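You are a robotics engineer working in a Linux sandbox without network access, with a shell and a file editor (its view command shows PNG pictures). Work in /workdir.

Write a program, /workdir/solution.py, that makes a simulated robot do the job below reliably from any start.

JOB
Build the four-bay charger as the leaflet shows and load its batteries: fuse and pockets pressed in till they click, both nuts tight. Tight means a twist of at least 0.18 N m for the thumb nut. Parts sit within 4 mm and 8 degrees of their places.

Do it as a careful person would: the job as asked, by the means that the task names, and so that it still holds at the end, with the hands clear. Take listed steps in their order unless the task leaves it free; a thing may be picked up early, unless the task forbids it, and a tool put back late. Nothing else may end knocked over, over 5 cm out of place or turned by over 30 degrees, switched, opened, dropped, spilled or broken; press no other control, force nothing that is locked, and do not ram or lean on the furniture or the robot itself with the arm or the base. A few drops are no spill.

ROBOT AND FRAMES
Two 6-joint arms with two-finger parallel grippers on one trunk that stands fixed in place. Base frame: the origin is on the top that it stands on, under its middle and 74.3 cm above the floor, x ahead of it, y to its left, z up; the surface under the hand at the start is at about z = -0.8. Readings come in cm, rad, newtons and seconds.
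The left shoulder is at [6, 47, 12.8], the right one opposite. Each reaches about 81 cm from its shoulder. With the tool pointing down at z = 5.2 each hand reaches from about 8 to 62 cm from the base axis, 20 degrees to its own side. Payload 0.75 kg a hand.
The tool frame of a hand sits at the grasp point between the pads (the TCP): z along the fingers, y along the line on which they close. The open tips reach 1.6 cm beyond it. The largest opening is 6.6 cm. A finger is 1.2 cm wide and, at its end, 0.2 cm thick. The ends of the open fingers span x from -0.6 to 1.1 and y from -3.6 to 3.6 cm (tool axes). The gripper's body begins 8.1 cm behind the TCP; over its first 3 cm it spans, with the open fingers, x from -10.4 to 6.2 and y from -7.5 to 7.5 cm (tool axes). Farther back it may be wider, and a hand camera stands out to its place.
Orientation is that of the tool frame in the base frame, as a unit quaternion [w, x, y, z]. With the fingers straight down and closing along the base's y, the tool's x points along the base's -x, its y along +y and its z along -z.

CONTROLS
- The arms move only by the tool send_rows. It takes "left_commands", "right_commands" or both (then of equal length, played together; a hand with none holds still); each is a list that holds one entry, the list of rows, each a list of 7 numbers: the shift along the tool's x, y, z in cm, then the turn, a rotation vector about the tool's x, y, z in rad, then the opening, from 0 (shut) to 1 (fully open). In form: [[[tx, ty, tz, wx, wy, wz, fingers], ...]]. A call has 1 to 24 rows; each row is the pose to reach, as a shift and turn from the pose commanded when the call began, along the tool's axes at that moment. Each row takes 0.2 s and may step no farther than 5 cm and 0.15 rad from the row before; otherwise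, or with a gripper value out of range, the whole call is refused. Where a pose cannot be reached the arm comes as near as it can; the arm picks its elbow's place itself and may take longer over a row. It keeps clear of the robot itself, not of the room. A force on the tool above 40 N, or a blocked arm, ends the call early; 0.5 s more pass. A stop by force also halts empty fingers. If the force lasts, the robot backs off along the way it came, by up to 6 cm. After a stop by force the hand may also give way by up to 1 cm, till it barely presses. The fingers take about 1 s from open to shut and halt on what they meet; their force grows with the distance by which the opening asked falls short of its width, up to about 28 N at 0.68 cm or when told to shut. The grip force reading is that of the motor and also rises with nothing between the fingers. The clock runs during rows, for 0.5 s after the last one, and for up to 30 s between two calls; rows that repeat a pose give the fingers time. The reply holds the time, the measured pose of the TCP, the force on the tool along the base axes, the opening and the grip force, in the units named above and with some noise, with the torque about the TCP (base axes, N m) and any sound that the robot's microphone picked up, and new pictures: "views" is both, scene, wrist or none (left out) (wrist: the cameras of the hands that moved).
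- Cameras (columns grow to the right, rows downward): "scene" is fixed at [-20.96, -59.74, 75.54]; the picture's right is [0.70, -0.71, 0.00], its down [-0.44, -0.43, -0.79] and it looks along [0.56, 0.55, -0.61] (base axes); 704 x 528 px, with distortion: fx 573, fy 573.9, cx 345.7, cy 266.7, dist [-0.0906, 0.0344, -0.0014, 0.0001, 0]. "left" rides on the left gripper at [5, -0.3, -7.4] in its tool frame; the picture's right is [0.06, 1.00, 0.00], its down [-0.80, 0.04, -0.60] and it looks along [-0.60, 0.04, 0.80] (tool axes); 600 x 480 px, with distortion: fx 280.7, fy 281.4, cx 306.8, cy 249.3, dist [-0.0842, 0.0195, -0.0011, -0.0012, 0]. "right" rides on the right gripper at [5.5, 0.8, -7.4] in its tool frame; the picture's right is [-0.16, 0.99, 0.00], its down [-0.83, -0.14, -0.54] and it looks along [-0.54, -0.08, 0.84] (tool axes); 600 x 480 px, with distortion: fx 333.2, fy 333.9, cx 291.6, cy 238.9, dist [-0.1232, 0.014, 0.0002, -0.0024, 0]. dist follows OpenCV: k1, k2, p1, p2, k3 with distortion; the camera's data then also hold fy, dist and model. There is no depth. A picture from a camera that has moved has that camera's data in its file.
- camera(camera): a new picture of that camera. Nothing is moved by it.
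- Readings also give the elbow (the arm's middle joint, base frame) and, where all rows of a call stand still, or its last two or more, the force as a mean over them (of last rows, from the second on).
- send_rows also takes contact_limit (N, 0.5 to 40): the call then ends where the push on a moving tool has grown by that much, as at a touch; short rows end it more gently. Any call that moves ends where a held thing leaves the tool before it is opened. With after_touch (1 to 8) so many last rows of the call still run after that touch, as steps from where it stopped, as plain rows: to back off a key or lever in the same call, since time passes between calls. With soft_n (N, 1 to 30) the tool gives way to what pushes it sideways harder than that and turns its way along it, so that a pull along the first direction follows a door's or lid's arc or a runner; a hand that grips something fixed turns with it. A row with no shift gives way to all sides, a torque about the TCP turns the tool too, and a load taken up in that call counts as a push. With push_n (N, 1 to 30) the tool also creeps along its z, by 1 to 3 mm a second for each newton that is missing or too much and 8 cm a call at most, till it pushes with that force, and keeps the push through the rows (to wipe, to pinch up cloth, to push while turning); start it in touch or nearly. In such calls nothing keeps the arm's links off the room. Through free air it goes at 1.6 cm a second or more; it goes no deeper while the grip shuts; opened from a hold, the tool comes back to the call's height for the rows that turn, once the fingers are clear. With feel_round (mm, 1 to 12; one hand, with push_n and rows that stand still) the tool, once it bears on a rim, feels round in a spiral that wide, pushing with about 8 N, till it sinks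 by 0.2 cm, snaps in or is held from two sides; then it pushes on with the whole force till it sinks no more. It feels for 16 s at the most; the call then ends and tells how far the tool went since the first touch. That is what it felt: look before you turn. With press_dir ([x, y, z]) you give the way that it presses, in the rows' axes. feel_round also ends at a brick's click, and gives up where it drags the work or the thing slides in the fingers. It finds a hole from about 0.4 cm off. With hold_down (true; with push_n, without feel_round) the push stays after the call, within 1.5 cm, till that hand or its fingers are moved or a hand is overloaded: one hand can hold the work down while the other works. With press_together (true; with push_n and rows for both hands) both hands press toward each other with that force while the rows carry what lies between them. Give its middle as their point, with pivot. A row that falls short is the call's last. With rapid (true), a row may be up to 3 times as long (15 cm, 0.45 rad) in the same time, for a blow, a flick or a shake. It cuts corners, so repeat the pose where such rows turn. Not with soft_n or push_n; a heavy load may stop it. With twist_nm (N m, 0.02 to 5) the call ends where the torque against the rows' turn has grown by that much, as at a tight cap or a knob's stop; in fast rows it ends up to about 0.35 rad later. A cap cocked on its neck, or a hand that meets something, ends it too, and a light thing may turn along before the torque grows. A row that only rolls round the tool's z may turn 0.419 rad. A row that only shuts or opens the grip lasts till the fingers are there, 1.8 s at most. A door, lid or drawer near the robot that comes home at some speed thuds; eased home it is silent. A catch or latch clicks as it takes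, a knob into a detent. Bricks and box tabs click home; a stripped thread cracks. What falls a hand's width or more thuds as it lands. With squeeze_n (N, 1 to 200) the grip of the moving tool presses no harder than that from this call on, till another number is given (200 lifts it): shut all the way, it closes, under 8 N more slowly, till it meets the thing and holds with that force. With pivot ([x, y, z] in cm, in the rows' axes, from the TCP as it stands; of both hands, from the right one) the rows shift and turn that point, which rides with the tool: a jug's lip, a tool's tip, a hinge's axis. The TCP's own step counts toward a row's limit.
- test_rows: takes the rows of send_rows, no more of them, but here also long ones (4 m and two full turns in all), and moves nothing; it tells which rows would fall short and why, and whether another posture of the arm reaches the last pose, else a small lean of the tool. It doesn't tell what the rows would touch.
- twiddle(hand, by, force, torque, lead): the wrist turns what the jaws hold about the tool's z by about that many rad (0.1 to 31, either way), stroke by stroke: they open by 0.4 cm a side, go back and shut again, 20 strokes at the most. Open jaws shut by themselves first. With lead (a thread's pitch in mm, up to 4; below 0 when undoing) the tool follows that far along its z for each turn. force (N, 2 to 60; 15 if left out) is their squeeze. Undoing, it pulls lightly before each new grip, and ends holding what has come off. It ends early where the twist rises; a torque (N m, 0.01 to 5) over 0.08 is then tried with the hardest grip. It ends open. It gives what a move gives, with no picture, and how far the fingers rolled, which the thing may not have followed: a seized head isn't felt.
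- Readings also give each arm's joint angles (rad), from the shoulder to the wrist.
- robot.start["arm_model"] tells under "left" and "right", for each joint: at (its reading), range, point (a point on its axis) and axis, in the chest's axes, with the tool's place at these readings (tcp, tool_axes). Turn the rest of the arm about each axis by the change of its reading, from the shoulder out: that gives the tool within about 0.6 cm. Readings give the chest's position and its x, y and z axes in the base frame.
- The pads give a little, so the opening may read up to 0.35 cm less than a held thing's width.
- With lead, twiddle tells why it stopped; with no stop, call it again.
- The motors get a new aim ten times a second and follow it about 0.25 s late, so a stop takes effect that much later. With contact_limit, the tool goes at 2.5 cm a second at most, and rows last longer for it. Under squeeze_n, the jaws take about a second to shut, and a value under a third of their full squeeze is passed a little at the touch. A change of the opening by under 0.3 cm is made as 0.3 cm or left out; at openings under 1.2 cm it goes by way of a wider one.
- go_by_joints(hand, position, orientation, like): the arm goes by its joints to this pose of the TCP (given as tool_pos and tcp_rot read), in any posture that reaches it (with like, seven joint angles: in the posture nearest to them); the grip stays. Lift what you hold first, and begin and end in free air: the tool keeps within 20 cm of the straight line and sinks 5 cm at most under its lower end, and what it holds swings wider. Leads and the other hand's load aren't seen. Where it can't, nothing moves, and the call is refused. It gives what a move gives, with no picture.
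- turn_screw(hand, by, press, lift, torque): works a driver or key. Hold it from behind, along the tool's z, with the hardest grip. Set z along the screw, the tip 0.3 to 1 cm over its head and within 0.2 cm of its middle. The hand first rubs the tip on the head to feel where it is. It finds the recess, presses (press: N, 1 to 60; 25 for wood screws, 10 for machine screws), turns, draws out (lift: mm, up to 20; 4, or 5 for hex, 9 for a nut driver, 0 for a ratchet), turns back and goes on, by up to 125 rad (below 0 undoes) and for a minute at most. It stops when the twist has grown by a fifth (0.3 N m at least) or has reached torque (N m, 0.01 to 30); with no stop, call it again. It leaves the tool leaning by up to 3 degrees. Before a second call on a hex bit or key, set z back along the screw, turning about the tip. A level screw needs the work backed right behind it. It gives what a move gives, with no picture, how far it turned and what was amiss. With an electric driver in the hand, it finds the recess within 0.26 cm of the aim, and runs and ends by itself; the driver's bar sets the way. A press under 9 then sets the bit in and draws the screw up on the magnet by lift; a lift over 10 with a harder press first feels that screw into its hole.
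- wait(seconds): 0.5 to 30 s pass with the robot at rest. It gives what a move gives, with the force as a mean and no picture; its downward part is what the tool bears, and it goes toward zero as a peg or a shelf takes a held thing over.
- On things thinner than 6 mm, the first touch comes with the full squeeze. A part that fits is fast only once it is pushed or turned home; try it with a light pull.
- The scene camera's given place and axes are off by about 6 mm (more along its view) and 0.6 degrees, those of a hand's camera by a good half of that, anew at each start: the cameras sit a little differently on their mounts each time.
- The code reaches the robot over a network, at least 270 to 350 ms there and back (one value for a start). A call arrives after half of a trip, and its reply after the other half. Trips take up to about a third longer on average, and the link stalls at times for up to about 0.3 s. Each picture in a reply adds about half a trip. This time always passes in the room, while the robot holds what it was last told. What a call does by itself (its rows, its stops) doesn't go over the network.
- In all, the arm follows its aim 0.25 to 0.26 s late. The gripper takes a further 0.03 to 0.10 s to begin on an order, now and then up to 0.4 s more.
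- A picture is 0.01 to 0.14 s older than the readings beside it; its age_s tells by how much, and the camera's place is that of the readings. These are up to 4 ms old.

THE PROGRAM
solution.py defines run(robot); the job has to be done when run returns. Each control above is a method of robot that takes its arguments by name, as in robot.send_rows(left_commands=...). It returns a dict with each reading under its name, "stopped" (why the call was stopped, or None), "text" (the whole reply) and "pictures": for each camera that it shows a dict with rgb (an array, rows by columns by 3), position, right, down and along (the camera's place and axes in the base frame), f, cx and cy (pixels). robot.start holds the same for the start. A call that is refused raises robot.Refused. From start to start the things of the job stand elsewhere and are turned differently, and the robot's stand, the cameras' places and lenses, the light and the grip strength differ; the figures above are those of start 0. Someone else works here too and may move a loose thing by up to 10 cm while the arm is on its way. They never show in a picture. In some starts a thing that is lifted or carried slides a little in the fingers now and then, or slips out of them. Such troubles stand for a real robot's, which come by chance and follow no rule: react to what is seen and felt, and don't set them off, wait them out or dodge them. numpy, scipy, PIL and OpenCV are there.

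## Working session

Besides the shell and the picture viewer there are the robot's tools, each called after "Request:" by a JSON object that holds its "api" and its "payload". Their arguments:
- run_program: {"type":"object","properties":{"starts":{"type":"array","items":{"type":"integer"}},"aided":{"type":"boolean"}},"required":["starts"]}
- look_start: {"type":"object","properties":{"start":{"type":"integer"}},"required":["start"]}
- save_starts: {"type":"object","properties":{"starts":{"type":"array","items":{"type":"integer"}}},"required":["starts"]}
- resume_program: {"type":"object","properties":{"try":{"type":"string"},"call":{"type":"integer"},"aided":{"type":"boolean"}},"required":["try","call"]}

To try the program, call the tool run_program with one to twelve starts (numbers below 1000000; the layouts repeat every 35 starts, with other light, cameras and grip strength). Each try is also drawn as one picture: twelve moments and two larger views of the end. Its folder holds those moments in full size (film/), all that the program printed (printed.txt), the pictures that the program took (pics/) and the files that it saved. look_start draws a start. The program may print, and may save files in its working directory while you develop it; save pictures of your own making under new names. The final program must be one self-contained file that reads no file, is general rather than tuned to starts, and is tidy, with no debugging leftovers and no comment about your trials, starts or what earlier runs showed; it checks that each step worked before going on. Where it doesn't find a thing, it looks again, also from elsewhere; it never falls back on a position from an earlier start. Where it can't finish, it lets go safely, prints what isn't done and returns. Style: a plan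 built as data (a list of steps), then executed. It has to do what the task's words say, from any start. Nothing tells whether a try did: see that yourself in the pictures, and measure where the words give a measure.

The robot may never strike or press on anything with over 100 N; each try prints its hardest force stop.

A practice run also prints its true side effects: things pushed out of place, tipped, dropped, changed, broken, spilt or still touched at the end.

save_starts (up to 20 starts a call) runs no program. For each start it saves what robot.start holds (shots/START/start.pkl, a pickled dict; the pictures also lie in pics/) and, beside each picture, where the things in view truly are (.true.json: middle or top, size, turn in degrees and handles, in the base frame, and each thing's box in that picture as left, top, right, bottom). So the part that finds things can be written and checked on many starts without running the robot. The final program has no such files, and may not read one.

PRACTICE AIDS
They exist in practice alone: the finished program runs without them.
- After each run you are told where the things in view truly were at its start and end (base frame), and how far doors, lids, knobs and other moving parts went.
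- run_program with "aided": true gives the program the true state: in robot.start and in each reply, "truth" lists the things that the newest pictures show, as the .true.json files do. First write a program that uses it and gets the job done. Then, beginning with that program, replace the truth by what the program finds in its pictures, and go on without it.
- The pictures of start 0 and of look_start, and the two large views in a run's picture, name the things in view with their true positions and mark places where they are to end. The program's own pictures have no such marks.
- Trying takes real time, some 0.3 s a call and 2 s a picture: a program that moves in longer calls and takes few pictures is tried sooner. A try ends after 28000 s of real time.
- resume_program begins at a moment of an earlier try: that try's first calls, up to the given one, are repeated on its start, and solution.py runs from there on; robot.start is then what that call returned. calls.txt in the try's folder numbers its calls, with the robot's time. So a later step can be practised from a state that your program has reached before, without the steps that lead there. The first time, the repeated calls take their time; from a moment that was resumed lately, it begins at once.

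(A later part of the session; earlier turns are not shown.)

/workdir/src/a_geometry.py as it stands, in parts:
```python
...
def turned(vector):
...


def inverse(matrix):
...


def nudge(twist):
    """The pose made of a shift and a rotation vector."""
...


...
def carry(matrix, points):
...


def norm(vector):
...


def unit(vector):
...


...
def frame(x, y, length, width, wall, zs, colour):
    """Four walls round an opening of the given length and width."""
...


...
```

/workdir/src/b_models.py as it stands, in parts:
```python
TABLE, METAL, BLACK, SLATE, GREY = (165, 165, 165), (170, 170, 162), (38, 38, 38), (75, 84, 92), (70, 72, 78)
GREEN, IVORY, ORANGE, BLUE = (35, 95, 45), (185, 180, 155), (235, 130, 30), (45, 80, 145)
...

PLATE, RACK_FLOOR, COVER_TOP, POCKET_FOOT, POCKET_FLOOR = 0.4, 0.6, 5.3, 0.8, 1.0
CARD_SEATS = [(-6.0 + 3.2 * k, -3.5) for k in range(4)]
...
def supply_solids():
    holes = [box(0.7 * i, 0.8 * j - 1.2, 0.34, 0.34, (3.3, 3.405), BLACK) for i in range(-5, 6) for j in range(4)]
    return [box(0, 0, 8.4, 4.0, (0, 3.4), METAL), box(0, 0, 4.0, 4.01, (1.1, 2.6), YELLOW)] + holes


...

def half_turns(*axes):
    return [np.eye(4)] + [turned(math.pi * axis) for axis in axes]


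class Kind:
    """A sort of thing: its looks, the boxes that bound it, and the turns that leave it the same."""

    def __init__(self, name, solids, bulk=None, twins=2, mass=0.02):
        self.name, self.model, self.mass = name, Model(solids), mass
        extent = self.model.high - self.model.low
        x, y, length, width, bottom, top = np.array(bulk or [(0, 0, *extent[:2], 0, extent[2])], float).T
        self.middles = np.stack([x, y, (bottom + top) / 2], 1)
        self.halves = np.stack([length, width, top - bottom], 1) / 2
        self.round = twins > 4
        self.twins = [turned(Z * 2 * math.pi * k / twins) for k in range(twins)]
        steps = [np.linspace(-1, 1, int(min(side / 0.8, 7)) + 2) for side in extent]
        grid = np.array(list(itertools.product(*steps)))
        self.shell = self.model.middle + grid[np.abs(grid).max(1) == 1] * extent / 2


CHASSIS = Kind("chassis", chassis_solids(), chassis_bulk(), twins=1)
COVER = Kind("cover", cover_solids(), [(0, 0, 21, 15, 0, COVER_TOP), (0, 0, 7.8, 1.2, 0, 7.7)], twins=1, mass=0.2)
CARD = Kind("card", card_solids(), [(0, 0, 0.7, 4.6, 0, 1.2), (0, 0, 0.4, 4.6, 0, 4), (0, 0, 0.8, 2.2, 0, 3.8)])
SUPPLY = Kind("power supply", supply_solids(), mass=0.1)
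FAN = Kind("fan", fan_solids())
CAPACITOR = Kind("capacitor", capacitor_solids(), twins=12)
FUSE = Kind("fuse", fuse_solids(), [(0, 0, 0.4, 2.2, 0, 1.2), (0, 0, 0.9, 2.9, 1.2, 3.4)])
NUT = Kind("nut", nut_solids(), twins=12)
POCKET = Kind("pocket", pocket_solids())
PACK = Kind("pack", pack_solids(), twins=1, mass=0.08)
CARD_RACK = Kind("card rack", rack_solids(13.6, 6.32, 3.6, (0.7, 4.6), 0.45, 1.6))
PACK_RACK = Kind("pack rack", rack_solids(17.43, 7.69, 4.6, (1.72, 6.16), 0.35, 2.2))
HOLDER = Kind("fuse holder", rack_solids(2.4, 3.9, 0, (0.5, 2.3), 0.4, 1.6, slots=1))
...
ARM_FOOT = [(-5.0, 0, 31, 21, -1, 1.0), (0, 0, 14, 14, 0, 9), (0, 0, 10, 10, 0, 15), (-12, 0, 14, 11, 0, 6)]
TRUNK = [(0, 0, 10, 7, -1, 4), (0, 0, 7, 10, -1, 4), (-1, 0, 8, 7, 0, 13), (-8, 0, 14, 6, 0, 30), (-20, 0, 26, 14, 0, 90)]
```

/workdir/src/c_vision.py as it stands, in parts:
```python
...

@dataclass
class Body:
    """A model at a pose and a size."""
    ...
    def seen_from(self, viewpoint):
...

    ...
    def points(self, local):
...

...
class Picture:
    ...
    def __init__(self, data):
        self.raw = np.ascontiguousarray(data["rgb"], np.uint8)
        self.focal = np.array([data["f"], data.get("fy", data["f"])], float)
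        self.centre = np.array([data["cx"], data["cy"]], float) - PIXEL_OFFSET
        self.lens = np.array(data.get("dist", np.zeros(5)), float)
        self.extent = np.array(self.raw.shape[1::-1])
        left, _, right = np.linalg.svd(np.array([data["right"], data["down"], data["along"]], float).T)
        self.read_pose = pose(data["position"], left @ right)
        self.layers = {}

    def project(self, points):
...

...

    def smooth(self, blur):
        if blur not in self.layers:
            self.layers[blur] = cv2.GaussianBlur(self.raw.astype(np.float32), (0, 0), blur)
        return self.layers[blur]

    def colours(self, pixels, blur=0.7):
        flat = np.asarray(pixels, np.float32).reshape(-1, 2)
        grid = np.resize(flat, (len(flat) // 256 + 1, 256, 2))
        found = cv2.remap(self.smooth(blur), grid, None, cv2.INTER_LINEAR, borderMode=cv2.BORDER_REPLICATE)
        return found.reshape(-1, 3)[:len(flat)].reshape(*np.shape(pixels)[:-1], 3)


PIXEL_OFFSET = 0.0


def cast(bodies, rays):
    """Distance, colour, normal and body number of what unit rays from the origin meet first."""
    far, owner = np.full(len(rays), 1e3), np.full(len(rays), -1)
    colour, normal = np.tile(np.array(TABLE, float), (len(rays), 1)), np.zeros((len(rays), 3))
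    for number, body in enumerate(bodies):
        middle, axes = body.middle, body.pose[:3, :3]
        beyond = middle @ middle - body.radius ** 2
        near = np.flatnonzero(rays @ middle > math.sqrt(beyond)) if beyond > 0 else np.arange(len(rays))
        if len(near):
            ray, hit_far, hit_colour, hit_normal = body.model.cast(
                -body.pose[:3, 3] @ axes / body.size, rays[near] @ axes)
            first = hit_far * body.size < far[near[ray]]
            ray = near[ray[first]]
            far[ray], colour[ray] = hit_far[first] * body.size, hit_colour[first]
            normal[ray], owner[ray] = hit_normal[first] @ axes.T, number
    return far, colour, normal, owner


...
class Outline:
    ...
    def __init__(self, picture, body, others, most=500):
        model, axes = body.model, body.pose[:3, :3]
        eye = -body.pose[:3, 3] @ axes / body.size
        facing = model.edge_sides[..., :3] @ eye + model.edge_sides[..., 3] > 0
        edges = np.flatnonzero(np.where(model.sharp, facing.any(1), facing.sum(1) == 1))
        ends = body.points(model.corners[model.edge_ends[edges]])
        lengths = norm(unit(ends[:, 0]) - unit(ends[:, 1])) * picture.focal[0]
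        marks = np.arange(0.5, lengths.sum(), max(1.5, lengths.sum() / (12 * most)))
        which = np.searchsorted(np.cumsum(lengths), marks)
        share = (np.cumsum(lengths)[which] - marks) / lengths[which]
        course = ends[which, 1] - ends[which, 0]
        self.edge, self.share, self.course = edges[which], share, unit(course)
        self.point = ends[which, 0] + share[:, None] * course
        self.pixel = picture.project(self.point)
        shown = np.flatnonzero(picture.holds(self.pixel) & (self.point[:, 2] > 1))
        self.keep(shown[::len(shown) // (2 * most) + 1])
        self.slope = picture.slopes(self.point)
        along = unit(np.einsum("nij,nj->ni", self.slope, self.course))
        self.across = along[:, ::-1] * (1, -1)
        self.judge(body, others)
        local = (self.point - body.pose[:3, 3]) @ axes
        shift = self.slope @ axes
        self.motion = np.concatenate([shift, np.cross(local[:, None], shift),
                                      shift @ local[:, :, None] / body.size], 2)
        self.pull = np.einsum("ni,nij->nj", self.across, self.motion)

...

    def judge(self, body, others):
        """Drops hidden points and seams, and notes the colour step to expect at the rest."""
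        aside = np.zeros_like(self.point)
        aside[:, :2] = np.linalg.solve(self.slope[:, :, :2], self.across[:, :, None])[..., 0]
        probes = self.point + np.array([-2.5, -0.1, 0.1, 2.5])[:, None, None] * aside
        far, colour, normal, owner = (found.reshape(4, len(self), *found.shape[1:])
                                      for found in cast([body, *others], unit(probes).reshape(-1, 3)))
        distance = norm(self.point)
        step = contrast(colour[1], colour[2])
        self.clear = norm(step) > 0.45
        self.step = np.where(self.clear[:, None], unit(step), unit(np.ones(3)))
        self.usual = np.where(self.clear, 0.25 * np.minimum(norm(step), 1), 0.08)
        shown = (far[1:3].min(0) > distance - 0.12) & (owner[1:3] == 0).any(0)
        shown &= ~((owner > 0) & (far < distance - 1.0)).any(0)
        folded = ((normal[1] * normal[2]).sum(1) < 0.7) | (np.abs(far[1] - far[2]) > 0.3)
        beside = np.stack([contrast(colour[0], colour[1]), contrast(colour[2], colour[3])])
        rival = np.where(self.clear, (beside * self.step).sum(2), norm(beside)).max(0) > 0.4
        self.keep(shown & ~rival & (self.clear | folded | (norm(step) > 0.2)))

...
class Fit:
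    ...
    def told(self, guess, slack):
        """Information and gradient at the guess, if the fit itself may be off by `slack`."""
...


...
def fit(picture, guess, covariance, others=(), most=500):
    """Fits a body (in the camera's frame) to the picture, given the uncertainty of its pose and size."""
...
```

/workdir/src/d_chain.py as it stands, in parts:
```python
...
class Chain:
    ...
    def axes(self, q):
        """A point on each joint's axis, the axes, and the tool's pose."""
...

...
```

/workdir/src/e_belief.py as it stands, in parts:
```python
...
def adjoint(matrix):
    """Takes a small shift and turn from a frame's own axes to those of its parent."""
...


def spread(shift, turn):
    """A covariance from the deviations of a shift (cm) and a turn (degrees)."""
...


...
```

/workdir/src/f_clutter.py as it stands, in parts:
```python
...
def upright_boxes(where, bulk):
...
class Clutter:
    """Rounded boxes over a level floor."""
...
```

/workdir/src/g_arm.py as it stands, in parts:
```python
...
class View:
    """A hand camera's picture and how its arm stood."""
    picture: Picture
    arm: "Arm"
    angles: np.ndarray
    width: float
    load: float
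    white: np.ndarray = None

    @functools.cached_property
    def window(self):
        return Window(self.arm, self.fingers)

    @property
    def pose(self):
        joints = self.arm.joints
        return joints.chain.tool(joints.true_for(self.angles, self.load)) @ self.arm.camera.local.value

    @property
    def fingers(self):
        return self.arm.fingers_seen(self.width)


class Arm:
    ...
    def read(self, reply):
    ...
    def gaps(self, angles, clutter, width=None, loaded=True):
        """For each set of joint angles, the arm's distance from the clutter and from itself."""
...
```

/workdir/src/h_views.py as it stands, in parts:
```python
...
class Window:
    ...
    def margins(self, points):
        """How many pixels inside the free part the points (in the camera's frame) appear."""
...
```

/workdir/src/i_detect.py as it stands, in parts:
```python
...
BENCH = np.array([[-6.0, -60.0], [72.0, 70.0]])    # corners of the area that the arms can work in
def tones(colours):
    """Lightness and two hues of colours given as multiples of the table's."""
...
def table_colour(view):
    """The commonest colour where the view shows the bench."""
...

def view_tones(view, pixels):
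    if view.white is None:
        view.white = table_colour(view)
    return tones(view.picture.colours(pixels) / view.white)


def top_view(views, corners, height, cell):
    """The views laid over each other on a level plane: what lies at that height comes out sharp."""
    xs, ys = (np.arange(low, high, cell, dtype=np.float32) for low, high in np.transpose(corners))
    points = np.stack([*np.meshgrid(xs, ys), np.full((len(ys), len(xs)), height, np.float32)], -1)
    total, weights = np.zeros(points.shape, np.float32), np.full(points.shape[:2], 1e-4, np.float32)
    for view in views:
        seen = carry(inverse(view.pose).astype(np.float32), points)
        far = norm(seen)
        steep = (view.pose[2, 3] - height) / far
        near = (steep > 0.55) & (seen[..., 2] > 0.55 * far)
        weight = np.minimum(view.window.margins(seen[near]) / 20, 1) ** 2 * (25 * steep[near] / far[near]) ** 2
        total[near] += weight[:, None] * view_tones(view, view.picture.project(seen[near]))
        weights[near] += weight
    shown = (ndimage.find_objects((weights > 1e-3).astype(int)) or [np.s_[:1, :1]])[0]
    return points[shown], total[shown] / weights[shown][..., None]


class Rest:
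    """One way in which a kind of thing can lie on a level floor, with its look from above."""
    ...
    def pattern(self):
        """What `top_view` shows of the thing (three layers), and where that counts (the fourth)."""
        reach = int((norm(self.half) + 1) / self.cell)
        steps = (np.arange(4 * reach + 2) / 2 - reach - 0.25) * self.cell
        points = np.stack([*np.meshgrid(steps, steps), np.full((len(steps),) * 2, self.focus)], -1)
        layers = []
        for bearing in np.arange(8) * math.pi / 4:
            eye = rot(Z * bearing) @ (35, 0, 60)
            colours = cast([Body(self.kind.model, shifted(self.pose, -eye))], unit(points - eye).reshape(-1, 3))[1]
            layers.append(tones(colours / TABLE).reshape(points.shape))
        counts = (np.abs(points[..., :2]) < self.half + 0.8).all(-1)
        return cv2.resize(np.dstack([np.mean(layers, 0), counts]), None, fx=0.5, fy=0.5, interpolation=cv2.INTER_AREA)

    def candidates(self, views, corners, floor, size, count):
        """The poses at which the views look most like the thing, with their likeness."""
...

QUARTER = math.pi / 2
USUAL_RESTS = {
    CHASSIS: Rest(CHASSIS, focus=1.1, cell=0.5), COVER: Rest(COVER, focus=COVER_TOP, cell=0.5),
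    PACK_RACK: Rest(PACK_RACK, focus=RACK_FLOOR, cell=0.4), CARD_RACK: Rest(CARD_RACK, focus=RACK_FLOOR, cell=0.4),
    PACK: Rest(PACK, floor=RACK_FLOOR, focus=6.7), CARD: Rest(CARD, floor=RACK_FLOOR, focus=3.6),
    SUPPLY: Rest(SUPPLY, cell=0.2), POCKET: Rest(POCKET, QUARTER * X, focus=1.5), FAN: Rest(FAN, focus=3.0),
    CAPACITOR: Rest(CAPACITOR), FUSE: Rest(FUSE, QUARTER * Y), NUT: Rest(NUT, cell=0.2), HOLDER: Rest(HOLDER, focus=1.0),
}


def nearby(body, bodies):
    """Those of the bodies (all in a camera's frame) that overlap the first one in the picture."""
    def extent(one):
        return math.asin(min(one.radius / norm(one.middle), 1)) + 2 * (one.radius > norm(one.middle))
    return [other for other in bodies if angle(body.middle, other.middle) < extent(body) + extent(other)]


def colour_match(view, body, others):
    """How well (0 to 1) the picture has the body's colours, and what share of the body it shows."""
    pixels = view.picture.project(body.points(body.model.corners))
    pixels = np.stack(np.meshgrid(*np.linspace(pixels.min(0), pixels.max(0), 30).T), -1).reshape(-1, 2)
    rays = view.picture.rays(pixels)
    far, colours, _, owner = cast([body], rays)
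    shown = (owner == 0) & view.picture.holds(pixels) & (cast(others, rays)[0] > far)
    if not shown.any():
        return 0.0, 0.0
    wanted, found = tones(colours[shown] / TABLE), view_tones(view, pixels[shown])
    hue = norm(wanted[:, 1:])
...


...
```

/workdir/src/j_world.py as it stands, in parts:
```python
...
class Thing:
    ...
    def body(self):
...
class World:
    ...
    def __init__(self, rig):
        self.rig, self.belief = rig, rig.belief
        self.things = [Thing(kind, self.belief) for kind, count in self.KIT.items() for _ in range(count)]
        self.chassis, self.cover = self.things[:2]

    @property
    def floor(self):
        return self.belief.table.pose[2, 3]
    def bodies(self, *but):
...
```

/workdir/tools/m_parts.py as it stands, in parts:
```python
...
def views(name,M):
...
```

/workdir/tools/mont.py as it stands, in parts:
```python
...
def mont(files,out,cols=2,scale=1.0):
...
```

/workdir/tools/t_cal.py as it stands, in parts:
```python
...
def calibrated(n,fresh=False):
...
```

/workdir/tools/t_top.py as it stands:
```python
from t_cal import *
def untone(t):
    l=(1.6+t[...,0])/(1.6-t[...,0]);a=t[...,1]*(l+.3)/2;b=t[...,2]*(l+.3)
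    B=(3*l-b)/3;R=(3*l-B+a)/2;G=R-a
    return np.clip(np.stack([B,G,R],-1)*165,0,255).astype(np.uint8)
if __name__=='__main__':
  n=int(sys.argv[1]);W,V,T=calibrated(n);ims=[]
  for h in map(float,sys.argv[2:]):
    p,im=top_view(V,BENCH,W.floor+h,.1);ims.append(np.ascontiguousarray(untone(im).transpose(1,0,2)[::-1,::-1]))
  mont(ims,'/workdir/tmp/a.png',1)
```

View /workdir/tmp/a.png

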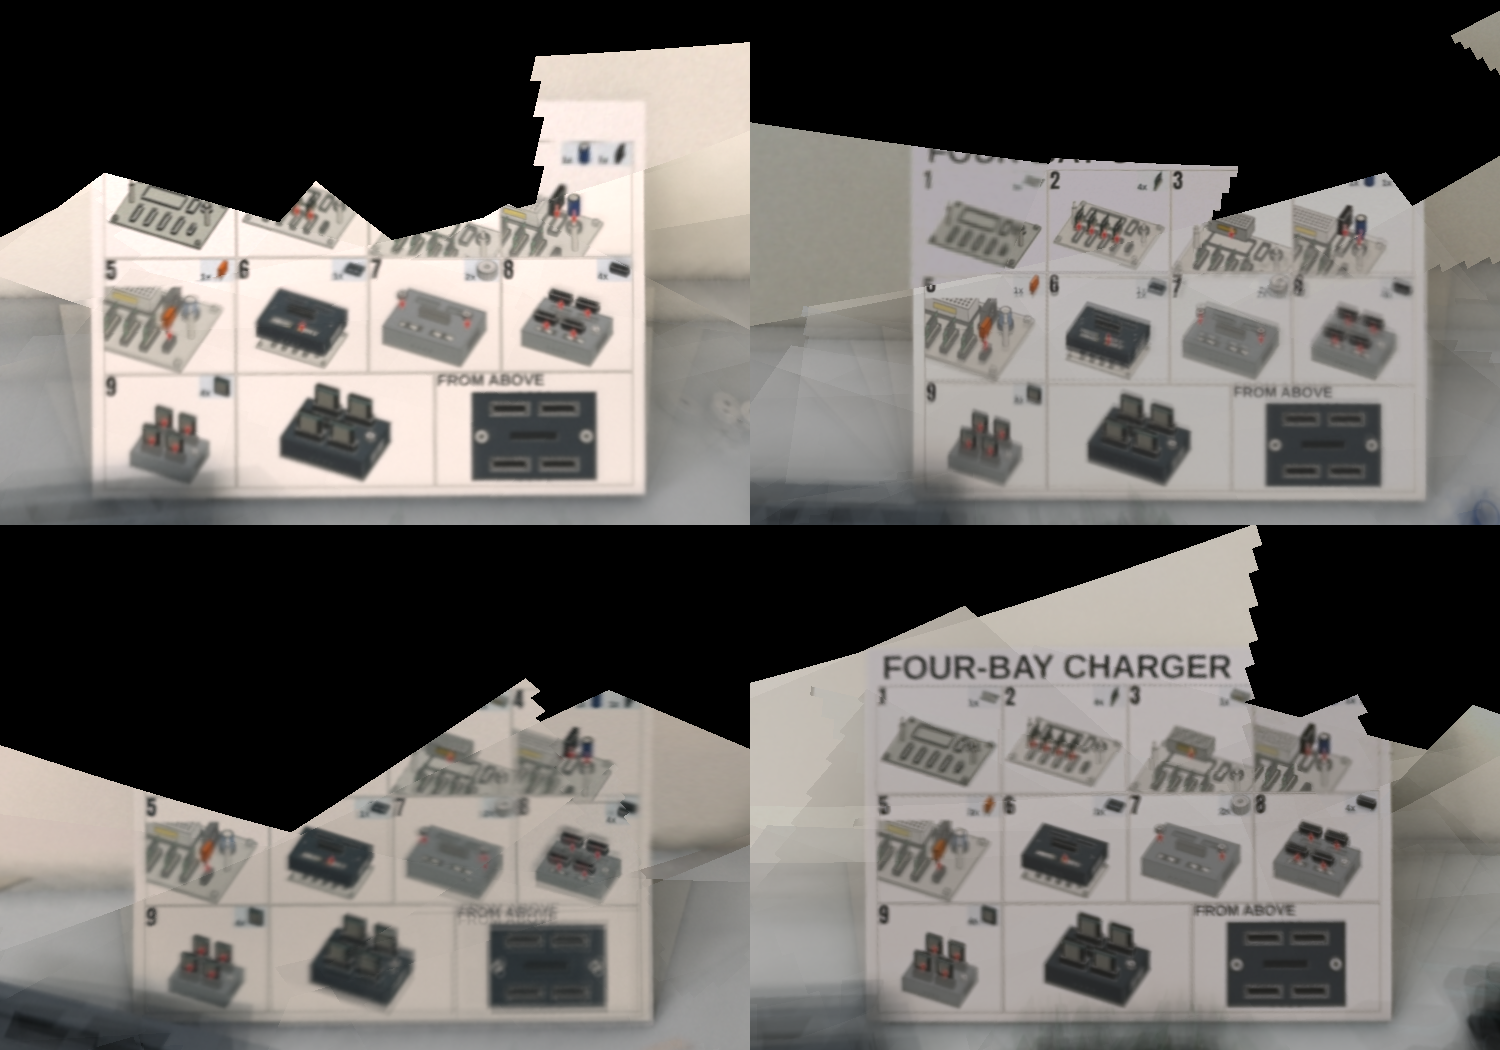

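```bash
cd /workdir && python - <<'E'
import re
p='src/b_models.py';s=open(p).read()
a=s.index('TABLE, METAL');b=s.index('PLATE, RACK_FLOOR')
s=s[:a]+'''TABLE, METAL, BLACK, SLATE, GREY = (165, 165, 165), (190, 190, 182), (52, 54, 52), (79, 86, 92), (88, 90, 96)
GREEN, IVORY, ORANGE, BLUE = (55, 95, 55), (185, 180, 155), (218, 126, 50), (68, 96, 147)
TEAL, YELLOW, WHITE, LABEL = (60, 150, 145), (188, 168, 75), (205, 200, 196), (175, 175, 165)

'''+s[b:]
a=s.index('def half_turns');b=s.index('class Kind')
s=s[:a]+s[b:]
s=s.replace('(0, 0, 7.8, 1.2, 0, 7.7)], twins=1, mass=0.2)','(0, 0, 7.8, 1.2, 0, 7.7)], mass=0.2)')
open(p,'w').write(s)

p='src/c_vision.py';s=open(p).read()
s=s.replace('def cast(bodies, rays):','def cast(bodies, rays, up=Z):')
s=s.replace('''            far[ray], colour[ray] = hit_far[first] * body.size, hit_colour[first]
            normal[ray], owner[ray] = hit_normal[first] @ axes.T, number
''','''            far[ray], normal[ray], owner[ray] = hit_far[first] * body.size, hit_normal[first] @ axes.T, number
            colour[ray] = hit_colour[first] * (0.68 + 0.32 * np.maximum(normal[ray] @ up, 0))[:, None]
''')
s=s.replace('''        self.judge(body, others)''','''        self.judge(body, others, picture.up)''').replace('def judge(self, body, others):','def judge(self, body, others, up):')
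s=s.replace('unit(probes).reshape(-1, 3)))','unit(probes).reshape(-1, 3), up))')
s=s.replace('''        self.layers = {}
''','''        self.up = self.read_pose[2, :3]
''')
s=s.replace('''    def smooth(self, blur):
        if blur not in self.layers:
            self.layers[blur] = cv2.GaussianBlur(self.raw.astype(np.float32), (0, 0), blur)
        return self.layers[blur]

''','')
s=s.replace('self.smooth(blur)','smoothed(self, blur)')
s=s.replace('''PIXEL_OFFSET = 0.0
''','''@functools.lru_cache(maxsize=12)
def smoothed(picture, blur):
    return cv2.GaussianBlur(picture.raw.astype(np.float32), (0, 0), blur)


PIXEL_OFFSET = 0.0
''')
open(p,'w').write(s)

p='src/i_detect.py';s=open(p).read()
s=s.replace('''def view_tones(view, pixels):
    if view.white is None:
        view.white = table_colour(view)
    return tones(view.picture.colours(pixels) / view.white)
''','''def view_tones(view, pixels, blur=0.7):
    return tones(view.picture.colours(pixels, blur) / view.white)
''')
s=s.replace('view_tones(view, view.picture.project(seen[near]))','view_tones(view, view.picture.project(seen[near]), 4 * cell)')
a=s.index('QUARTER = math.pi / 2');b=s.index('def nearby')
s=s[:a]+'''QUARTER = math.pi / 2
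USUAL_RESTS = {
    CHASSIS: Rest(CHASSIS, focus=1.1, cell=0.5), COVER: Rest(COVER, focus=COVER_TOP, cell=0.6),
    PACK_RACK: Rest(PACK_RACK, focus=RACK_FLOOR, cell=0.4), CARD_RACK: Rest(CARD_RACK, focus=RACK_FLOOR, cell=0.4),
    PACK: Rest(PACK, floor=RACK_FLOOR, focus=6.7), CARD: Rest(CARD, floor=RACK_FLOOR, focus=3.6),
    SUPPLY: Rest(SUPPLY, focus=2.2, cell=0.4), POCKET: Rest(POCKET, QUARTER * X, focus=1.5), FAN: Rest(FAN, focus=3.0),
    CAPACITOR: Rest(CAPACITOR), FUSE: Rest(FUSE, QUARTER * Y), NUT: Rest(NUT, cell=0.2), HOLDER: Rest(HOLDER, focus=1.0),
}


'''+s[b:]
s=s.replace('far, colours, _, owner = cast([body], rays)','far, colours, _, owner = cast([body], rays, view.picture.up)')
a=s.index('@dataclass\nclass Find')
s=s[:a]+'''def knurled(picture, nut):
    """Whether the rim shows the scallops of a thumb nut."""
    turns = np.arange(180) * 2 * math.pi / 180
    rims = np.array([[(r * math.cos(a), r * math.sin(a), NUT.model.high[2]) for a in turns] for r in (1.08, 1.15, 1.22)])
    waves = np.abs(np.fft.rfft(picture.colours(picture.project(nut.points(rims))).mean((0, 2))))
    return waves[NUT_SCALLOPS] > 2.2 * np.median(waves[NUT_SCALLOPS - 4:NUT_SCALLOPS + 5])


@dataclass(eq=False)
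class Find:
    """A pose at which a kind of thing may lie, and how well (0 to 1) its edges and colours agree with the views."""
    kind: Kind
    pose: np.ndarray
    score: float = 0.0


def witnesses(body, views, bodies, count):
    """The views that show a body best, each with what else stands about it."""
    ranked = []
    for view in views:
        seen = body.seen_from(view.pose)
        if view.window.margins(seen.middle) > 0:
            others = view.fingers + nearby(seen, [other.seen_from(view.pose) for other in bodies])
            share = colour_match(view, seen, others)[1]
            if share > 0.3:
                ranked.append((share / norm(seen.middle), view, others))
    return [entry[1:] for entry in sorted(ranked, key=lambda entry: -entry[0])[:count]]


def examine(kind, where, size, witnessed):
    """Fits a thing that rests on a level floor to a few views, and scores it by the better half of them."""
    level = adjoint(pose(turn=where[:3, :3].T))
    doubt = level @ spread((0.3, 0.3, 0.06), (0.5, 0.5, min(25 / kind.model.radius, 8))) @ level.T
    slack, marks = np.pad(spread(0.07, 0.15), (0, 1)), [0.0]
    for view, others in witnessed:
        guess = Body(kind.model, where, size).seen_from(view.pose)
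        result = fit(view.picture, guess, np.pad(doubt, (0, 1)) + slack, others, 200)
        if result.match > 0.35:
            information, gradient = result.told(guess, slack)
            doubt = np.linalg.inv(np.linalg.inv(doubt) + information[:6, :6])
            where = where @ nudge(doubt @ gradient[:6])
            doubt *= 2
    for view, others in witnessed:
        result = fit(view.picture, Body(kind.model, where, size).seen_from(view.pose), slack, others, 200)
        mark = result.match * math.sqrt(colour_match(view, result.body, others)[0])
        marks.append(mark / 3 if kind is NUT and not knurled(view.picture, result.body) else mark)
    return Find(kind, where, float(np.mean(sorted(marks)[-max(len(marks) // 2, 2):])))


def half_turned(kind, where, size):
    """The pose of a thing turned about the vertical through its middle."""
    middle = pose(carry(where, kind.model.middle * size))
    return middle @ turned(math.pi * Z) @ inverse(middle) @ where
'''
open(p,'w').write(s)

p='src/g_arm.py';s=open(p).read()
s=s.replace('''    load: float
    white: np.ndarray = None
''','''    load: float

    @functools.cached_property
    def white(self):
        return table_colour(self)
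''')
open(p,'w').write(s)

p='src/j_world.py';s=open(p).read()
s=s.replace('''        self.chassis, self.cover = self.things[:2]
''','''        self.chassis, self.cover = self.things[:2]
        self.feet = np.vstack([upright_boxes(np.eye(4), TRUNK)]
                              + [upright_boxes(pose(arm.chain.shoulder * (1, 1, 0)), ARM_FOOT) for arm in rig.arms])
''')
s=s.rstrip()+'''

    def missing(self, kind):
        return [thing for thing in self.things if thing.kind is kind and not thing.found]

    def taken(self, kind, where):
        """Whether a thing at that pose would stand in something else."""
        boxes = [self.feet] + [thing.boxes for thing in self.things if thing.found and thing.kind is not RACKS.get(kind)]
        core = carry(where, (0.6 * kind.shell + 0.4 * kind.model.middle) * self.belief.size)
        return Clutter(boxes, -9).gaps(np.pad(core, ((0, 0), (0, 1)))).min() < 0

    def search(self, rests, views, corners, most=10):
        """Looks in the views for the missing things that may lie in those ways."""
        size, finds = self.belief.size, []
        for rest in rests:
            kind, wanted, tried = rest.kind, len(self.missing(rest.kind)), []
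            for _, where in rest.candidates(views, corners, self.floor, size, 200) if wanted else ():
                if sum(find.score > SURE for find in tried) >= wanted or len(tried) >= wanted + most:
                    break
                spot = carry(where, kind.model.middle * size)
                if self.taken(kind, where) or any(norm(spot - carry(find.pose, kind.model.middle * size)) < 1.5
                                                  for find in tried if find.score > SURE):
                    continue
                witnessed = witnesses(Body(kind.model, where, size), views, self.bodies(), 5)
                find = examine(kind, where, size, witnessed)
                if find.score > DOUBTFUL / 2 and rest.yaws[-1] > math.pi:
                    other = examine(kind, half_turned(kind, find.pose, size), size, witnessed)
                    find = max(find, other, key=lambda one: one.score)
                tried.append(find)
            finds += tried
        for find in sorted(finds, key=lambda one: -one.score):
            if find.score > DOUBTFUL and not self.taken(find.kind, find.pose):
                for thing in self.missing(find.kind)[:1]:
                    thing.frame.put(self.belief.table, find.pose, spread((0.25, 0.25, 0.1), (0.5, 0.5, 3)))
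                    thing.found = True
        return finds


SURE, DOUBTFUL = 0.5, 0.3
RACKS = {CARD: CARD_RACK, PACK: PACK_RACK}

'''
open(p,'w').write(s)
E
cat > tools/t_det.py <<'E'
from t_cal import *
NAMES={'cover':'charger cover','card':'circuit card','power supply':'power supply','fan':'cooling fan','capacitor':'capacitor','fuse':'fuse','nut':'thumb nut','pack':'training pack','pocket':'battery pocket','fuse holder':'fuse holder'}
def nearest(T,kind,P,size):
    m=carry(P,kind.model.middle*size);c=[t for t in T if t['name']==NAMES.get(kind.name)]
    if not c:return None,99
    t=min(c,key=lambda t:norm(m[:2]-t['centre'][:2]));return t,norm(m[:2]-t['centre'][:2])
def detect(W,V):
    R=USUAL_RESTS;F=W.search([R[k] for k in(COVER,PACK_RACK,CARD_RACK)],V,BENCH,3)
    for k,r in RACKS.items():
        m=[t for t in W.things if t.kind is r][0].pose[:2,3];F+=W.search([R[k]],V,[m-12,m+12],4)
    return F+W.search([R[k] for k in(HOLDER,SUPPLY,FAN,CAPACITOR,FUSE,POCKET,NUT)],V,BENCH)
if __name__=='__main__':
  for n in map(int,sys.argv[1:]):
    W,V,T=calibrated(n);B=W.belief;t0=time.time();F=detect(W,V)
    s=''
    for kind in W.KIT:
        if kind is CHASSIS:continue
        G=sorted([f for f in F if f.kind is kind],key=lambda f:-f.score);s+=' |'+kind.name[:6]+('!!' if W.missing(kind) else '')
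        ch=[f for f in G if any(t.found and np.allclose(t.pose,f.pose) for t in W.things)];rest=[f for f in G if f not in ch and all(norm(f.pose[:2,3]-c.pose[:2,3])>1.5 for c in ch)]
        for f in ch:s+=' %d%s'%(100*f.score,'' if nearest(T,kind,f.pose,B.size)[1]<1.5 or kind in(POCKET,HOLDER,CARD_RACK,PACK_RACK) else '?(%d,%d)'%tuple(f.pose[:2,3]))
        if rest:s+=' [%d]'%(100*rest[0].score)
    print(n,'%.0fs'%(time.time()-t0),s)
E
export OMP_NUM_THREADS=1; (python tools/t_det.py 0 1 2 3 4 5 > tmp/o1 2>&1 & python tools/t_det.py 6 7 8 9 10 11 > tmp/o2 2>&1; wait); cat tmp/o1 tmp/o2
```

```text
Traceback (most recent call last):
  File "/workdir/tools/t_det.py", line 14, in <module>
    W,V,T=calibrated(n);B=W.belief;t0=time.time();F=detect(W,V)
                                                    ~~~~~~^^^^^
  File "/workdir/tools/t_det.py", line 11, in detect
    return F+W.search([R[k] for k in(HOLDER,SUPPLY,FAN,CAPACITOR,FUSE,POCKET,NUT)],V,BENCH)
             ~~~~~~~~^^^^^^^^^^^^^^^^^^^^^^^^^^^^^^^^^^^^^^^^^^^^^^^^^^^^^^^^^^^^^^^^^^^^^^
  File "/workdir/src/j_world.py", line 103, in search
    find = examine(kind, where, size, witnessed)
  File "/workdir/src/i_detect.py", line 175, in examine
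    marks.append(mark / 3 if kind is NUT and not knurled(view.picture, result.body) else mark)
                                                 ~~~~~~~^^^^^^^^^^^^^^^^^^^^^^^^^^^
  File "/workdir/src/i_detect.py", line 135, in knurled
    return waves[NUT_SCALLOPS] > 2.2 * np.median(waves[NUT_SCALLOPS - 4:NUT_SCALLOPS + 5])
                 ^^^^^^^^^^^^
NameError: name 'NUT_SCALLOPS' is not defined
Traceback (most recent call last):
  File "/workdir/tools/t_det.py", line 14, in <module>
    W,V,T=calibrated(n);B=W.belief;t0=time.time();F=detect(W,V)
                                                    ~~~~~~^^^^^
  File "/workdir/tools/t_det.py", line 11, in detect
    return F+W.search([R[k] for k in(HOLDER,SUPPLY,FAN,CAPACITOR,FUSE,POCKET,NUT)],V,BENCH)
             ~~~~~~~~^^^^^^^^^^^^^^^^^^^^^^^^^^^^^^^^^^^^^^^^^^^^^^^^^^^^^^^^^^^^^^^^^^^^^^
  File "/workdir/src/j_world.py", line 103, in search
    find = examine(kind, where, size, witnessed)
  File "/workdir/src/i_detect.py", line 175, in examine
    marks.append(mark / 3 if kind is NUT and not knurled(view.picture, result.body) else mark)
                                                 ~~~~~~~^^^^^^^^^^^^^^^^^^^^^^^^^^^
  File "/workdir/src/i_detect.py", line 135, in knurled
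    return waves[NUT_SCALLOPS] > 2.2 * np.median(waves[NUT_SCALLOPS - 4:NUT_SCALLOPS + 5])
                 ^^^^^^^^^^^^
NameError: name 'NUT_SCALLOPS' is not defined
```

```bash
cd /workdir && sed -i 's/^BAYS = \(.*\)$/BAYS = \1\nNUT_SCALLOPS = 16/' src/b_models.py && export OMP_NUM_THREADS=1; (python tools/t_det.py 0 1 2 3 4 5 > tmp/o1 2>&1 & python tools/t_det.py 6 7 8 9 10 11 > tmp/o2 2>&1; wait); cat tmp/o1 tmp/o2
```

```text
0 20s  |cover 72 |pack 66 61 54 49 [29] |pack r 38 [24] |card!! 56 52 52 [18] |card r 53 |power !! [6] |pocket 64 63 61 52 [27] |fan 58 |capaci 69 [22] |fuse 68 |nut 72 54 [21] |fuse h 72 [25]
1 17s  |cover 75 |pack 70 66 61 56 |pack r 45 [29] |card!! 61 60 59 [22] |card r 61 |power  72 |pocket 67 64 63 60 |fan 68 |capaci 76 |fuse 63 |nut 82 79 [23] |fuse h 71
2 17s  |cover 73 |pack 70 68 58 58 |pack r 47 [26] |card 62 55 55 49 [16] |card r 59 |power  68 [3] |pocket 74 72 71 64 |fan 74 |capaci 71 [23] |fuse 63 |nut 64 63 |fuse h 75 [32]
3 16s  |cover 77 |pack!! [3] |pack r!! [28] |card!! 57 56 55 [24] |card r 54 |power  68 [9] |pocket 73 72 68 67 |fan 74 |capaci 69 |fuse 67 |nut 72 68 [23] |fuse h 74
4 17s  |cover 64 |pack 69 63 61 54 |pack r 39 [18] |card 55 51 49 48 [14] |card r 51 |power !! [8] |pocket 64 61 59 55 [39] |fan 72 |capaci 72 [33] |fuse 66 |nut 74 55 |fuse h 74 [31]
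5 17s  |cover 79 |pack 65 61 57 48 [18] |pack r 46 [24] |card 59 58 58 56 |card r 57 |power !! [14] |pocket 68 64 63 62 [31] |fan 71 |capaci 70 [29] |fuse 62 |nut 83 75 |fuse h 75 [30]
6 20s  |cover 71 |pack!! 56 48 44 [27] |pack r 33 [16] |card 55 50 49 46 [23] |card r 51 |power !! [8] |pocket!! 70 67 [29] |fan 74 |capaci 63 [19] |fuse 49 [22] |nut 70 64 [21] |fuse h 68 [33]
7 18s  |cover 74 |pack 65 61 60 58 |pack r 38 [25] |card!! 61 59 [26] |card r 52 |power  71 |pocket 70 66 65 62 [31] |fan 64 |capaci 71 [20] |fuse 66 |nut 80 80 [19] |fuse h 74 [17]
8 14s  |cover 71 |pack!! 65 63 61 |pack r 34 [24] |card 58 55 53 52 |card r 51 |power  69 [7] |pocket 67 67 64 61 |fan 56 |capaci 70 |fuse 63 |nut 71 65 |fuse h 71
9 17s  |cover 73 |pack 62 57 55 52 |pack r 42 [20] |card 58 52 51 49 [19] |card r 54 |power  68 [6] |pocket 67 63 61 60 [23] |fan 64 |capaci 66 [24] |fuse 61 |nut!! 52 [28] |fuse h 74
10 17s  |cover 63 |pack 63 55 52 50 |pack r 35 [18] |card 57 52 52 49 [19] |card r 52 |power !! [19] |pocket 60 60 58 57 [30] |fan 58 |capaci 64 |fuse 57 |nut 81 75 [25] |fuse h 66 [29]
11 15s  |cover 75 |pack 58 58 55 53 |pack r 39 [26] |card 57 53 53 52 |card r 54 |power  76 [11] |pocket 77 76 74 65 |fan 79 |capaci 69 |fuse 67 |nut 76 68 |fuse h 77
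```

```bash
cd /workdir && cat > tmp/q.py <<'E'
import sys;sys.path.insert(0,'/workdir/tools')
from t_det import *
from t_top import untone
Rs=[Rest(SUPPLY,cell=.2),Rest(SUPPLY,cell=.2),Rest(SUPPLY,cell=.4),Rest(SUPPLY,cell=.25)]
Rs[1].yaws=np.arange(75)*math.pi/75;Rs[3].yaws=np.arange(60)*math.pi/60
ims=[]
for n in range(12):
    W,V,T=calibrated(n);B=W.belief;s=''
    for R in Rs:
        t0=time.time();C=[c for c in R.candidates(V,BENCH,W.floor,B.size,100) if not W.taken(SUPPLY,c[1])]
        k=[i for i,c in enumerate(C) if nearest(T,SUPPLY,c[1],B.size)[1]<1.2][:1]
        s+=' | %.0fs %s %s best %.2f'%(time.time()-t0,k,'%.2f'%C[k[0]][0] if k else '',C[k==[0]][0])
    print(n,s)
    m=np.array([t for t in T if t['name']=='power supply'][0]['centre'][:2])
    ims.append(untone(top_view(V,[m-7,m+7],W.floor+3.4*B.size,.2)[1]))
    if n in(6,7,8):print([(t['centre'],t['yaw'],t['tilt']) for t in T if t['name']==('circuit card' if n==7 else 'training pack')])
ims.append(untone(Rs[0].pattern[...,:3]))
mont(ims,'/workdir/tmp/a.png',7,3)
E
export OMP_NUM_THREADS=1; time python tmp/q.py
```

```text
0  | 2s [37] 0.27 best 0.34 | 4s [34] 0.28 best 0.34 | 0s [71] 0.25 best 0.42 | 2s [22] 0.33 best 0.37
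1  | 2s [0] 0.62 best 0.58 | 4s [0] 0.62 best 0.58 | 0s [0] 0.48 best 0.37 | 2s [0] 0.59 best 0.40
2  | 2s [0] 0.51 best 0.42 | 4s [0] 0.56 best 0.34 | 0s [0] 0.44 best 0.42 | 2s [0] 0.54 best 0.36
3  | 2s [0] 0.53 best 0.43 | 4s [0] 0.53 best 0.43 | 0s [0] 0.37 best 0.37 | 2s [0] 0.45 best 0.36
4  | 2s [0] 0.44 best 0.36 | 4s [0] 0.45 best 0.37 | 0s []  best 0.42 | 2s [0] 0.42 best 0.36
5  | 2s [0] 0.44 best 0.33 | 4s [0] 0.44 best 0.34 | 0s [72] 0.24 best 0.40 | 3s [0] 0.41 best 0.35
6  | 2s [8] 0.31 best 0.36 | 4s [7] 0.32 best 0.36 | 0s [83] 0.23 best 0.44 | 2s [6] 0.32 best 0.40
[([18.2, -6.6, 3.4], 56.0, 0), ([21.9, -9.2, 3.4], 56.0, 0), ([25.7, -11.8, 3.4], 56.0, 0), ([29.5, -14.3, 3.4], 56.0, 0)]
7  | 2s [0] 0.50 best 0.34 | 4s [0] 0.50 best 0.34 | 0s [0] 0.43 best 0.41 | 2s [0] 0.49 best 0.35
[([40.1, 26.4, 1.8], 81.0, 0), ([39.6, 23.0, 1.8], 81.0, 0), ([39.1, 19.7, 1.8], 81.0, 0), ([39.6, 17.4, 1.8], -95.0, 0)]
8  | 2s [0] 0.56 best 0.47 | 4s [0] 0.61 best 0.52 | 0s [31] 0.35 best 0.43 | 2s [0] 0.59 best 0.53
[([34.0, -36.5, 3.1], 92.0, 0), ([38.4, -36.3, 3.1], 92.0, 0), ([42.9, -36.2, 3.1], 92.0, 0), ([47.3, -36.0, 3.1], 92.0, 0)]
9  | 2s [0] 0.47 best 0.38 | 4s [0] 0.53 best 0.44 | 0s []  best 0.40 | 3s [0] 0.52 best 0.36
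10  | 2s []  best 0.34 | 4s []  best 0.35 | 0s []  best 0.36 | 3s []  best 0.33
11  | 3s [0] 0.59 best 0.47 | 5s [0] 0.58 best 0.47 | 0s []  best 0.42 | 3s [0] 0.54 best 0.44
real	1m54.866s
user	1m53.396s
sys	0m1.791s
```

View /workdir/tmp/a.png

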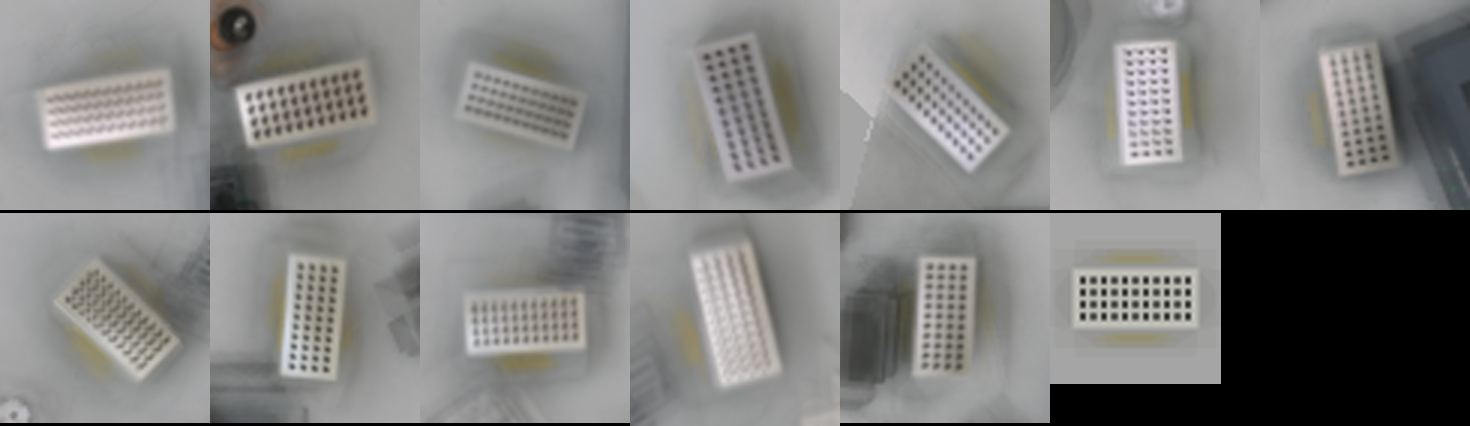

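```bash
cd /workdir && python - <<'E'
p='src/b_models.py';s=open(p).read()
s=s.replace("return [box(0, 0, 8.4, 4.0, (0, 3.4), METAL), box","return [box(0, 0, 8.4, 4.0, (0, 3.4), STEEL), box")
s=s.replace("(3.3, 3.405), BLACK)","(3.3, 3.405), GREY)")
s=s.replace("GREEN, IVORY, ORANGE, BLUE = (55, 95, 55), (185, 180, 155), (218, 126, 50), (68, 96, 147)","GREEN, IVORY, ORANGE, BLUE, STEEL = (55, 95, 55), (185, 180, 155), (218, 126, 50), (68, 96, 147), (222, 218, 210)")
open(p,'w').write(s)
p='src/i_detect.py';s=open(p).read()
s=s.replace("Rest(SUPPLY, focus=2.2, cell=0.4)","Rest(SUPPLY, cell=0.3)")
s=s.replace("    return points[shown], total[shown] / weights[shown][..., None]","    return points[shown], cv2.GaussianBlur(total[shown] / weights[shown][..., None], (0, 0), 0.7)")
s=s.replace("        return cv2.resize(np.dstack([np.mean(layers, 0), counts]), None,","        blurred = cv2.GaussianBlur(np.mean(layers, 0), (0, 0), 1.6)\n        return cv2.resize(np.dstack([blurred, counts]), None,")
open(p,'w').write(s)
p='src/j_world.py';s=open(p).read()
s=s.replace('''            for _, where in rest.candidates(views, corners, self.floor, size, 200) if wanted else ():
''','''            for where in self.guesses(rest, views, corners) if wanted else ():
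''')
s=s.replace('''    def search(self''','''    def guesses(self, rest, views, corners):
        """Poses worth trying for a thing: the places in its rack, then what looks like it from above."""
        size = self.belief.size
        if rest.kind in RACKS and rest is USUAL_RESTS[rest.kind]:
            kind, pitch = RACKS[rest.kind]
            for rack in self.present(kind):
                for slot in (-1.5, -0.5, 0.5, 1.5, -1, 0, 1):
                    yield rack.pose @ pose(np.array([slot * pitch, 0, RACK_FLOOR]) * size, rot(Z * QUARTER * (kind is PACK_RACK)))
        for _, where in rest.candidates(views, corners, self.floor, size, 200):
            yield where

    def present(self, kind):
        return [thing for thing in self.things if thing.kind is kind and thing.found]

    def search(self''')
s=s.replace("thing.kind is not RACKS.get(kind)]","thing.kind not in RACKS.get(kind, ())]")
s=s.replace("RACKS = {CARD: CARD_RACK, PACK: PACK_RACK}","RACKS = {CARD: (CARD_RACK, 3.6), PACK: (PACK_RACK, 4.6)}")
s=s.replace("SURE, DOUBTFUL = 0.5, 0.3","SURE, DOUBTFUL = 0.47, 0.35")
open(p,'w').write(s)
p='tools/t_det.py';s=open(p).read()
a=s.index('def detect');b=s.index("if __name__")
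s=s[:a]+'''def detect(W,V):
    F=[]
    for kinds in ([COVER,CARD_RACK],[PACK,CARD],[PACK_RACK],[PACK,CARD],[HOLDER,SUPPLY,FAN,CAPACITOR,FUSE,POCKET,NUT]):F+=W.search([USUAL_RESTS[k] for k in kinds],V,BENCH)
    return F
'''+s[b:]
open(p,'w').write(s)
E
export OMP_NUM_THREADS=1; (python tools/t_det.py 0 1 2 3 4 5 > tmp/o1 2>&1 & python tools/t_det.py 6 7 8 9 10 11 > tmp/o2 2>&1; wait); cat tmp/o1 tmp/o2
```

```text
0 21s  |cover 72 |pack 55 48 39 38 [28] |pack r!! [21] |card 56 52 52 48 [25] |card r 53 |power  69 |pocket 64 63 61 52 [27] |fan 58 |capaci 69 [22] |fuse 68 |nut 72 54 [21] |fuse h 72
1 21s  |cover 75 |pack 61 57 51 35 [31] |pack r!! [21] |card 62 61 60 59 |card r 60 |power  70 |pocket 66 64 63 60 |fan 68 |capaci 76 [30] |fuse 63 |nut 82 79 [23] |fuse h 71
2 22s  |cover 73 |pack 65 51 50 45 [18] |pack r!! [15] |card 63 56 56 50 |card r 59 |power !! [8] |pocket 74 72 71 64 |fan 74 |capaci 68 [23] |fuse 63 |nut 64 63 |fuse h 75 [32]
3 26s  |cover 77 |pack!! 58 56 [29] |pack r!! [18] |card 58 57 57 55 |card r 54 |power !! [12] |pocket 73 72 68 67 |fan 74 |capaci 69 [24] |fuse 64 |nut 72 68 [23] |fuse h 74
4 22s  |cover 64 |pack 53 51 45 45 [40] |pack r!! [15] |card 56 54 51 50 [19] |card r 51 |power !! [7] |pocket 64 61 59 55 [39] |fan 72 |capaci 72 [26] |fuse 66 |nut 74 55 |fuse h 74
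5 23s  |cover 79 |pack 51 51 47 38 [26] |pack r!! [22] |card 59 59 58 58 |card r 57 |power  71 |pocket 68 64 63 62 [31] |fan 71 |capaci 70 [29] |fuse 62 |nut 83 74 |fuse h 76 [30]
6 28s  |cover 71 |pack 40 38 38 35 [27] |pack r 35 [14] |card 55 52 49 46 [24] |card r 51 |power !! [10] |pocket!! 70 68 [29] |fan 74 |capaci 63 [16] |fuse 49 |nut 70 64 [21] |fuse h 68 [35]
7 24s  |cover 74 |pack 65 63 57 48 [33] |pack r 43 [15] |card 61 59 57 54 [28] |card r 52 |power  72 [12] |pocket 70 66 65 62 [31] |fan 64 |capaci 72 [18] |fuse 66 |nut 80 77 [19] |fuse h 74
8 18s  |cover 71 |pack 60 60 51 42 [24] |pack r 48 |card 57 56 54 49 |card r 51 |power  69 |pocket 67 67 64 61 |fan 56 [4] |capaci 70 [27] |fuse 63 |nut 71 65 |fuse h 71
9 21s  |cover 73 |pack 52 44 40 38 [28] |pack r!! [18] |card 60 51 50 50 [19] |card r 54 |power  70 |pocket 67 63 61 60 [23] |fan 64 |capaci 66 [27] |fuse 61 |nut!! 52 [28] |fuse h 74
10 20s  |cover 63 |pack 48 48 41 39 [25] |pack r!! [13] |card 58 53 53 52 |card r 52 |power  71 |pocket 60 60 58 53 [30] |fan 58 |capaci 65 [19] |fuse 57 |nut 81 75 [25] |fuse h 66 [29]
11 19s  |cover 75 |pack 48 47 43 39 [32] |pack r!! [16] |card 58 55 53 53 |card r 54 |power  75 |pocket 77 76 74 65 |fan 79 |capaci 69 [26] |fuse 67 |nut 76 68 |fuse h 77
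```

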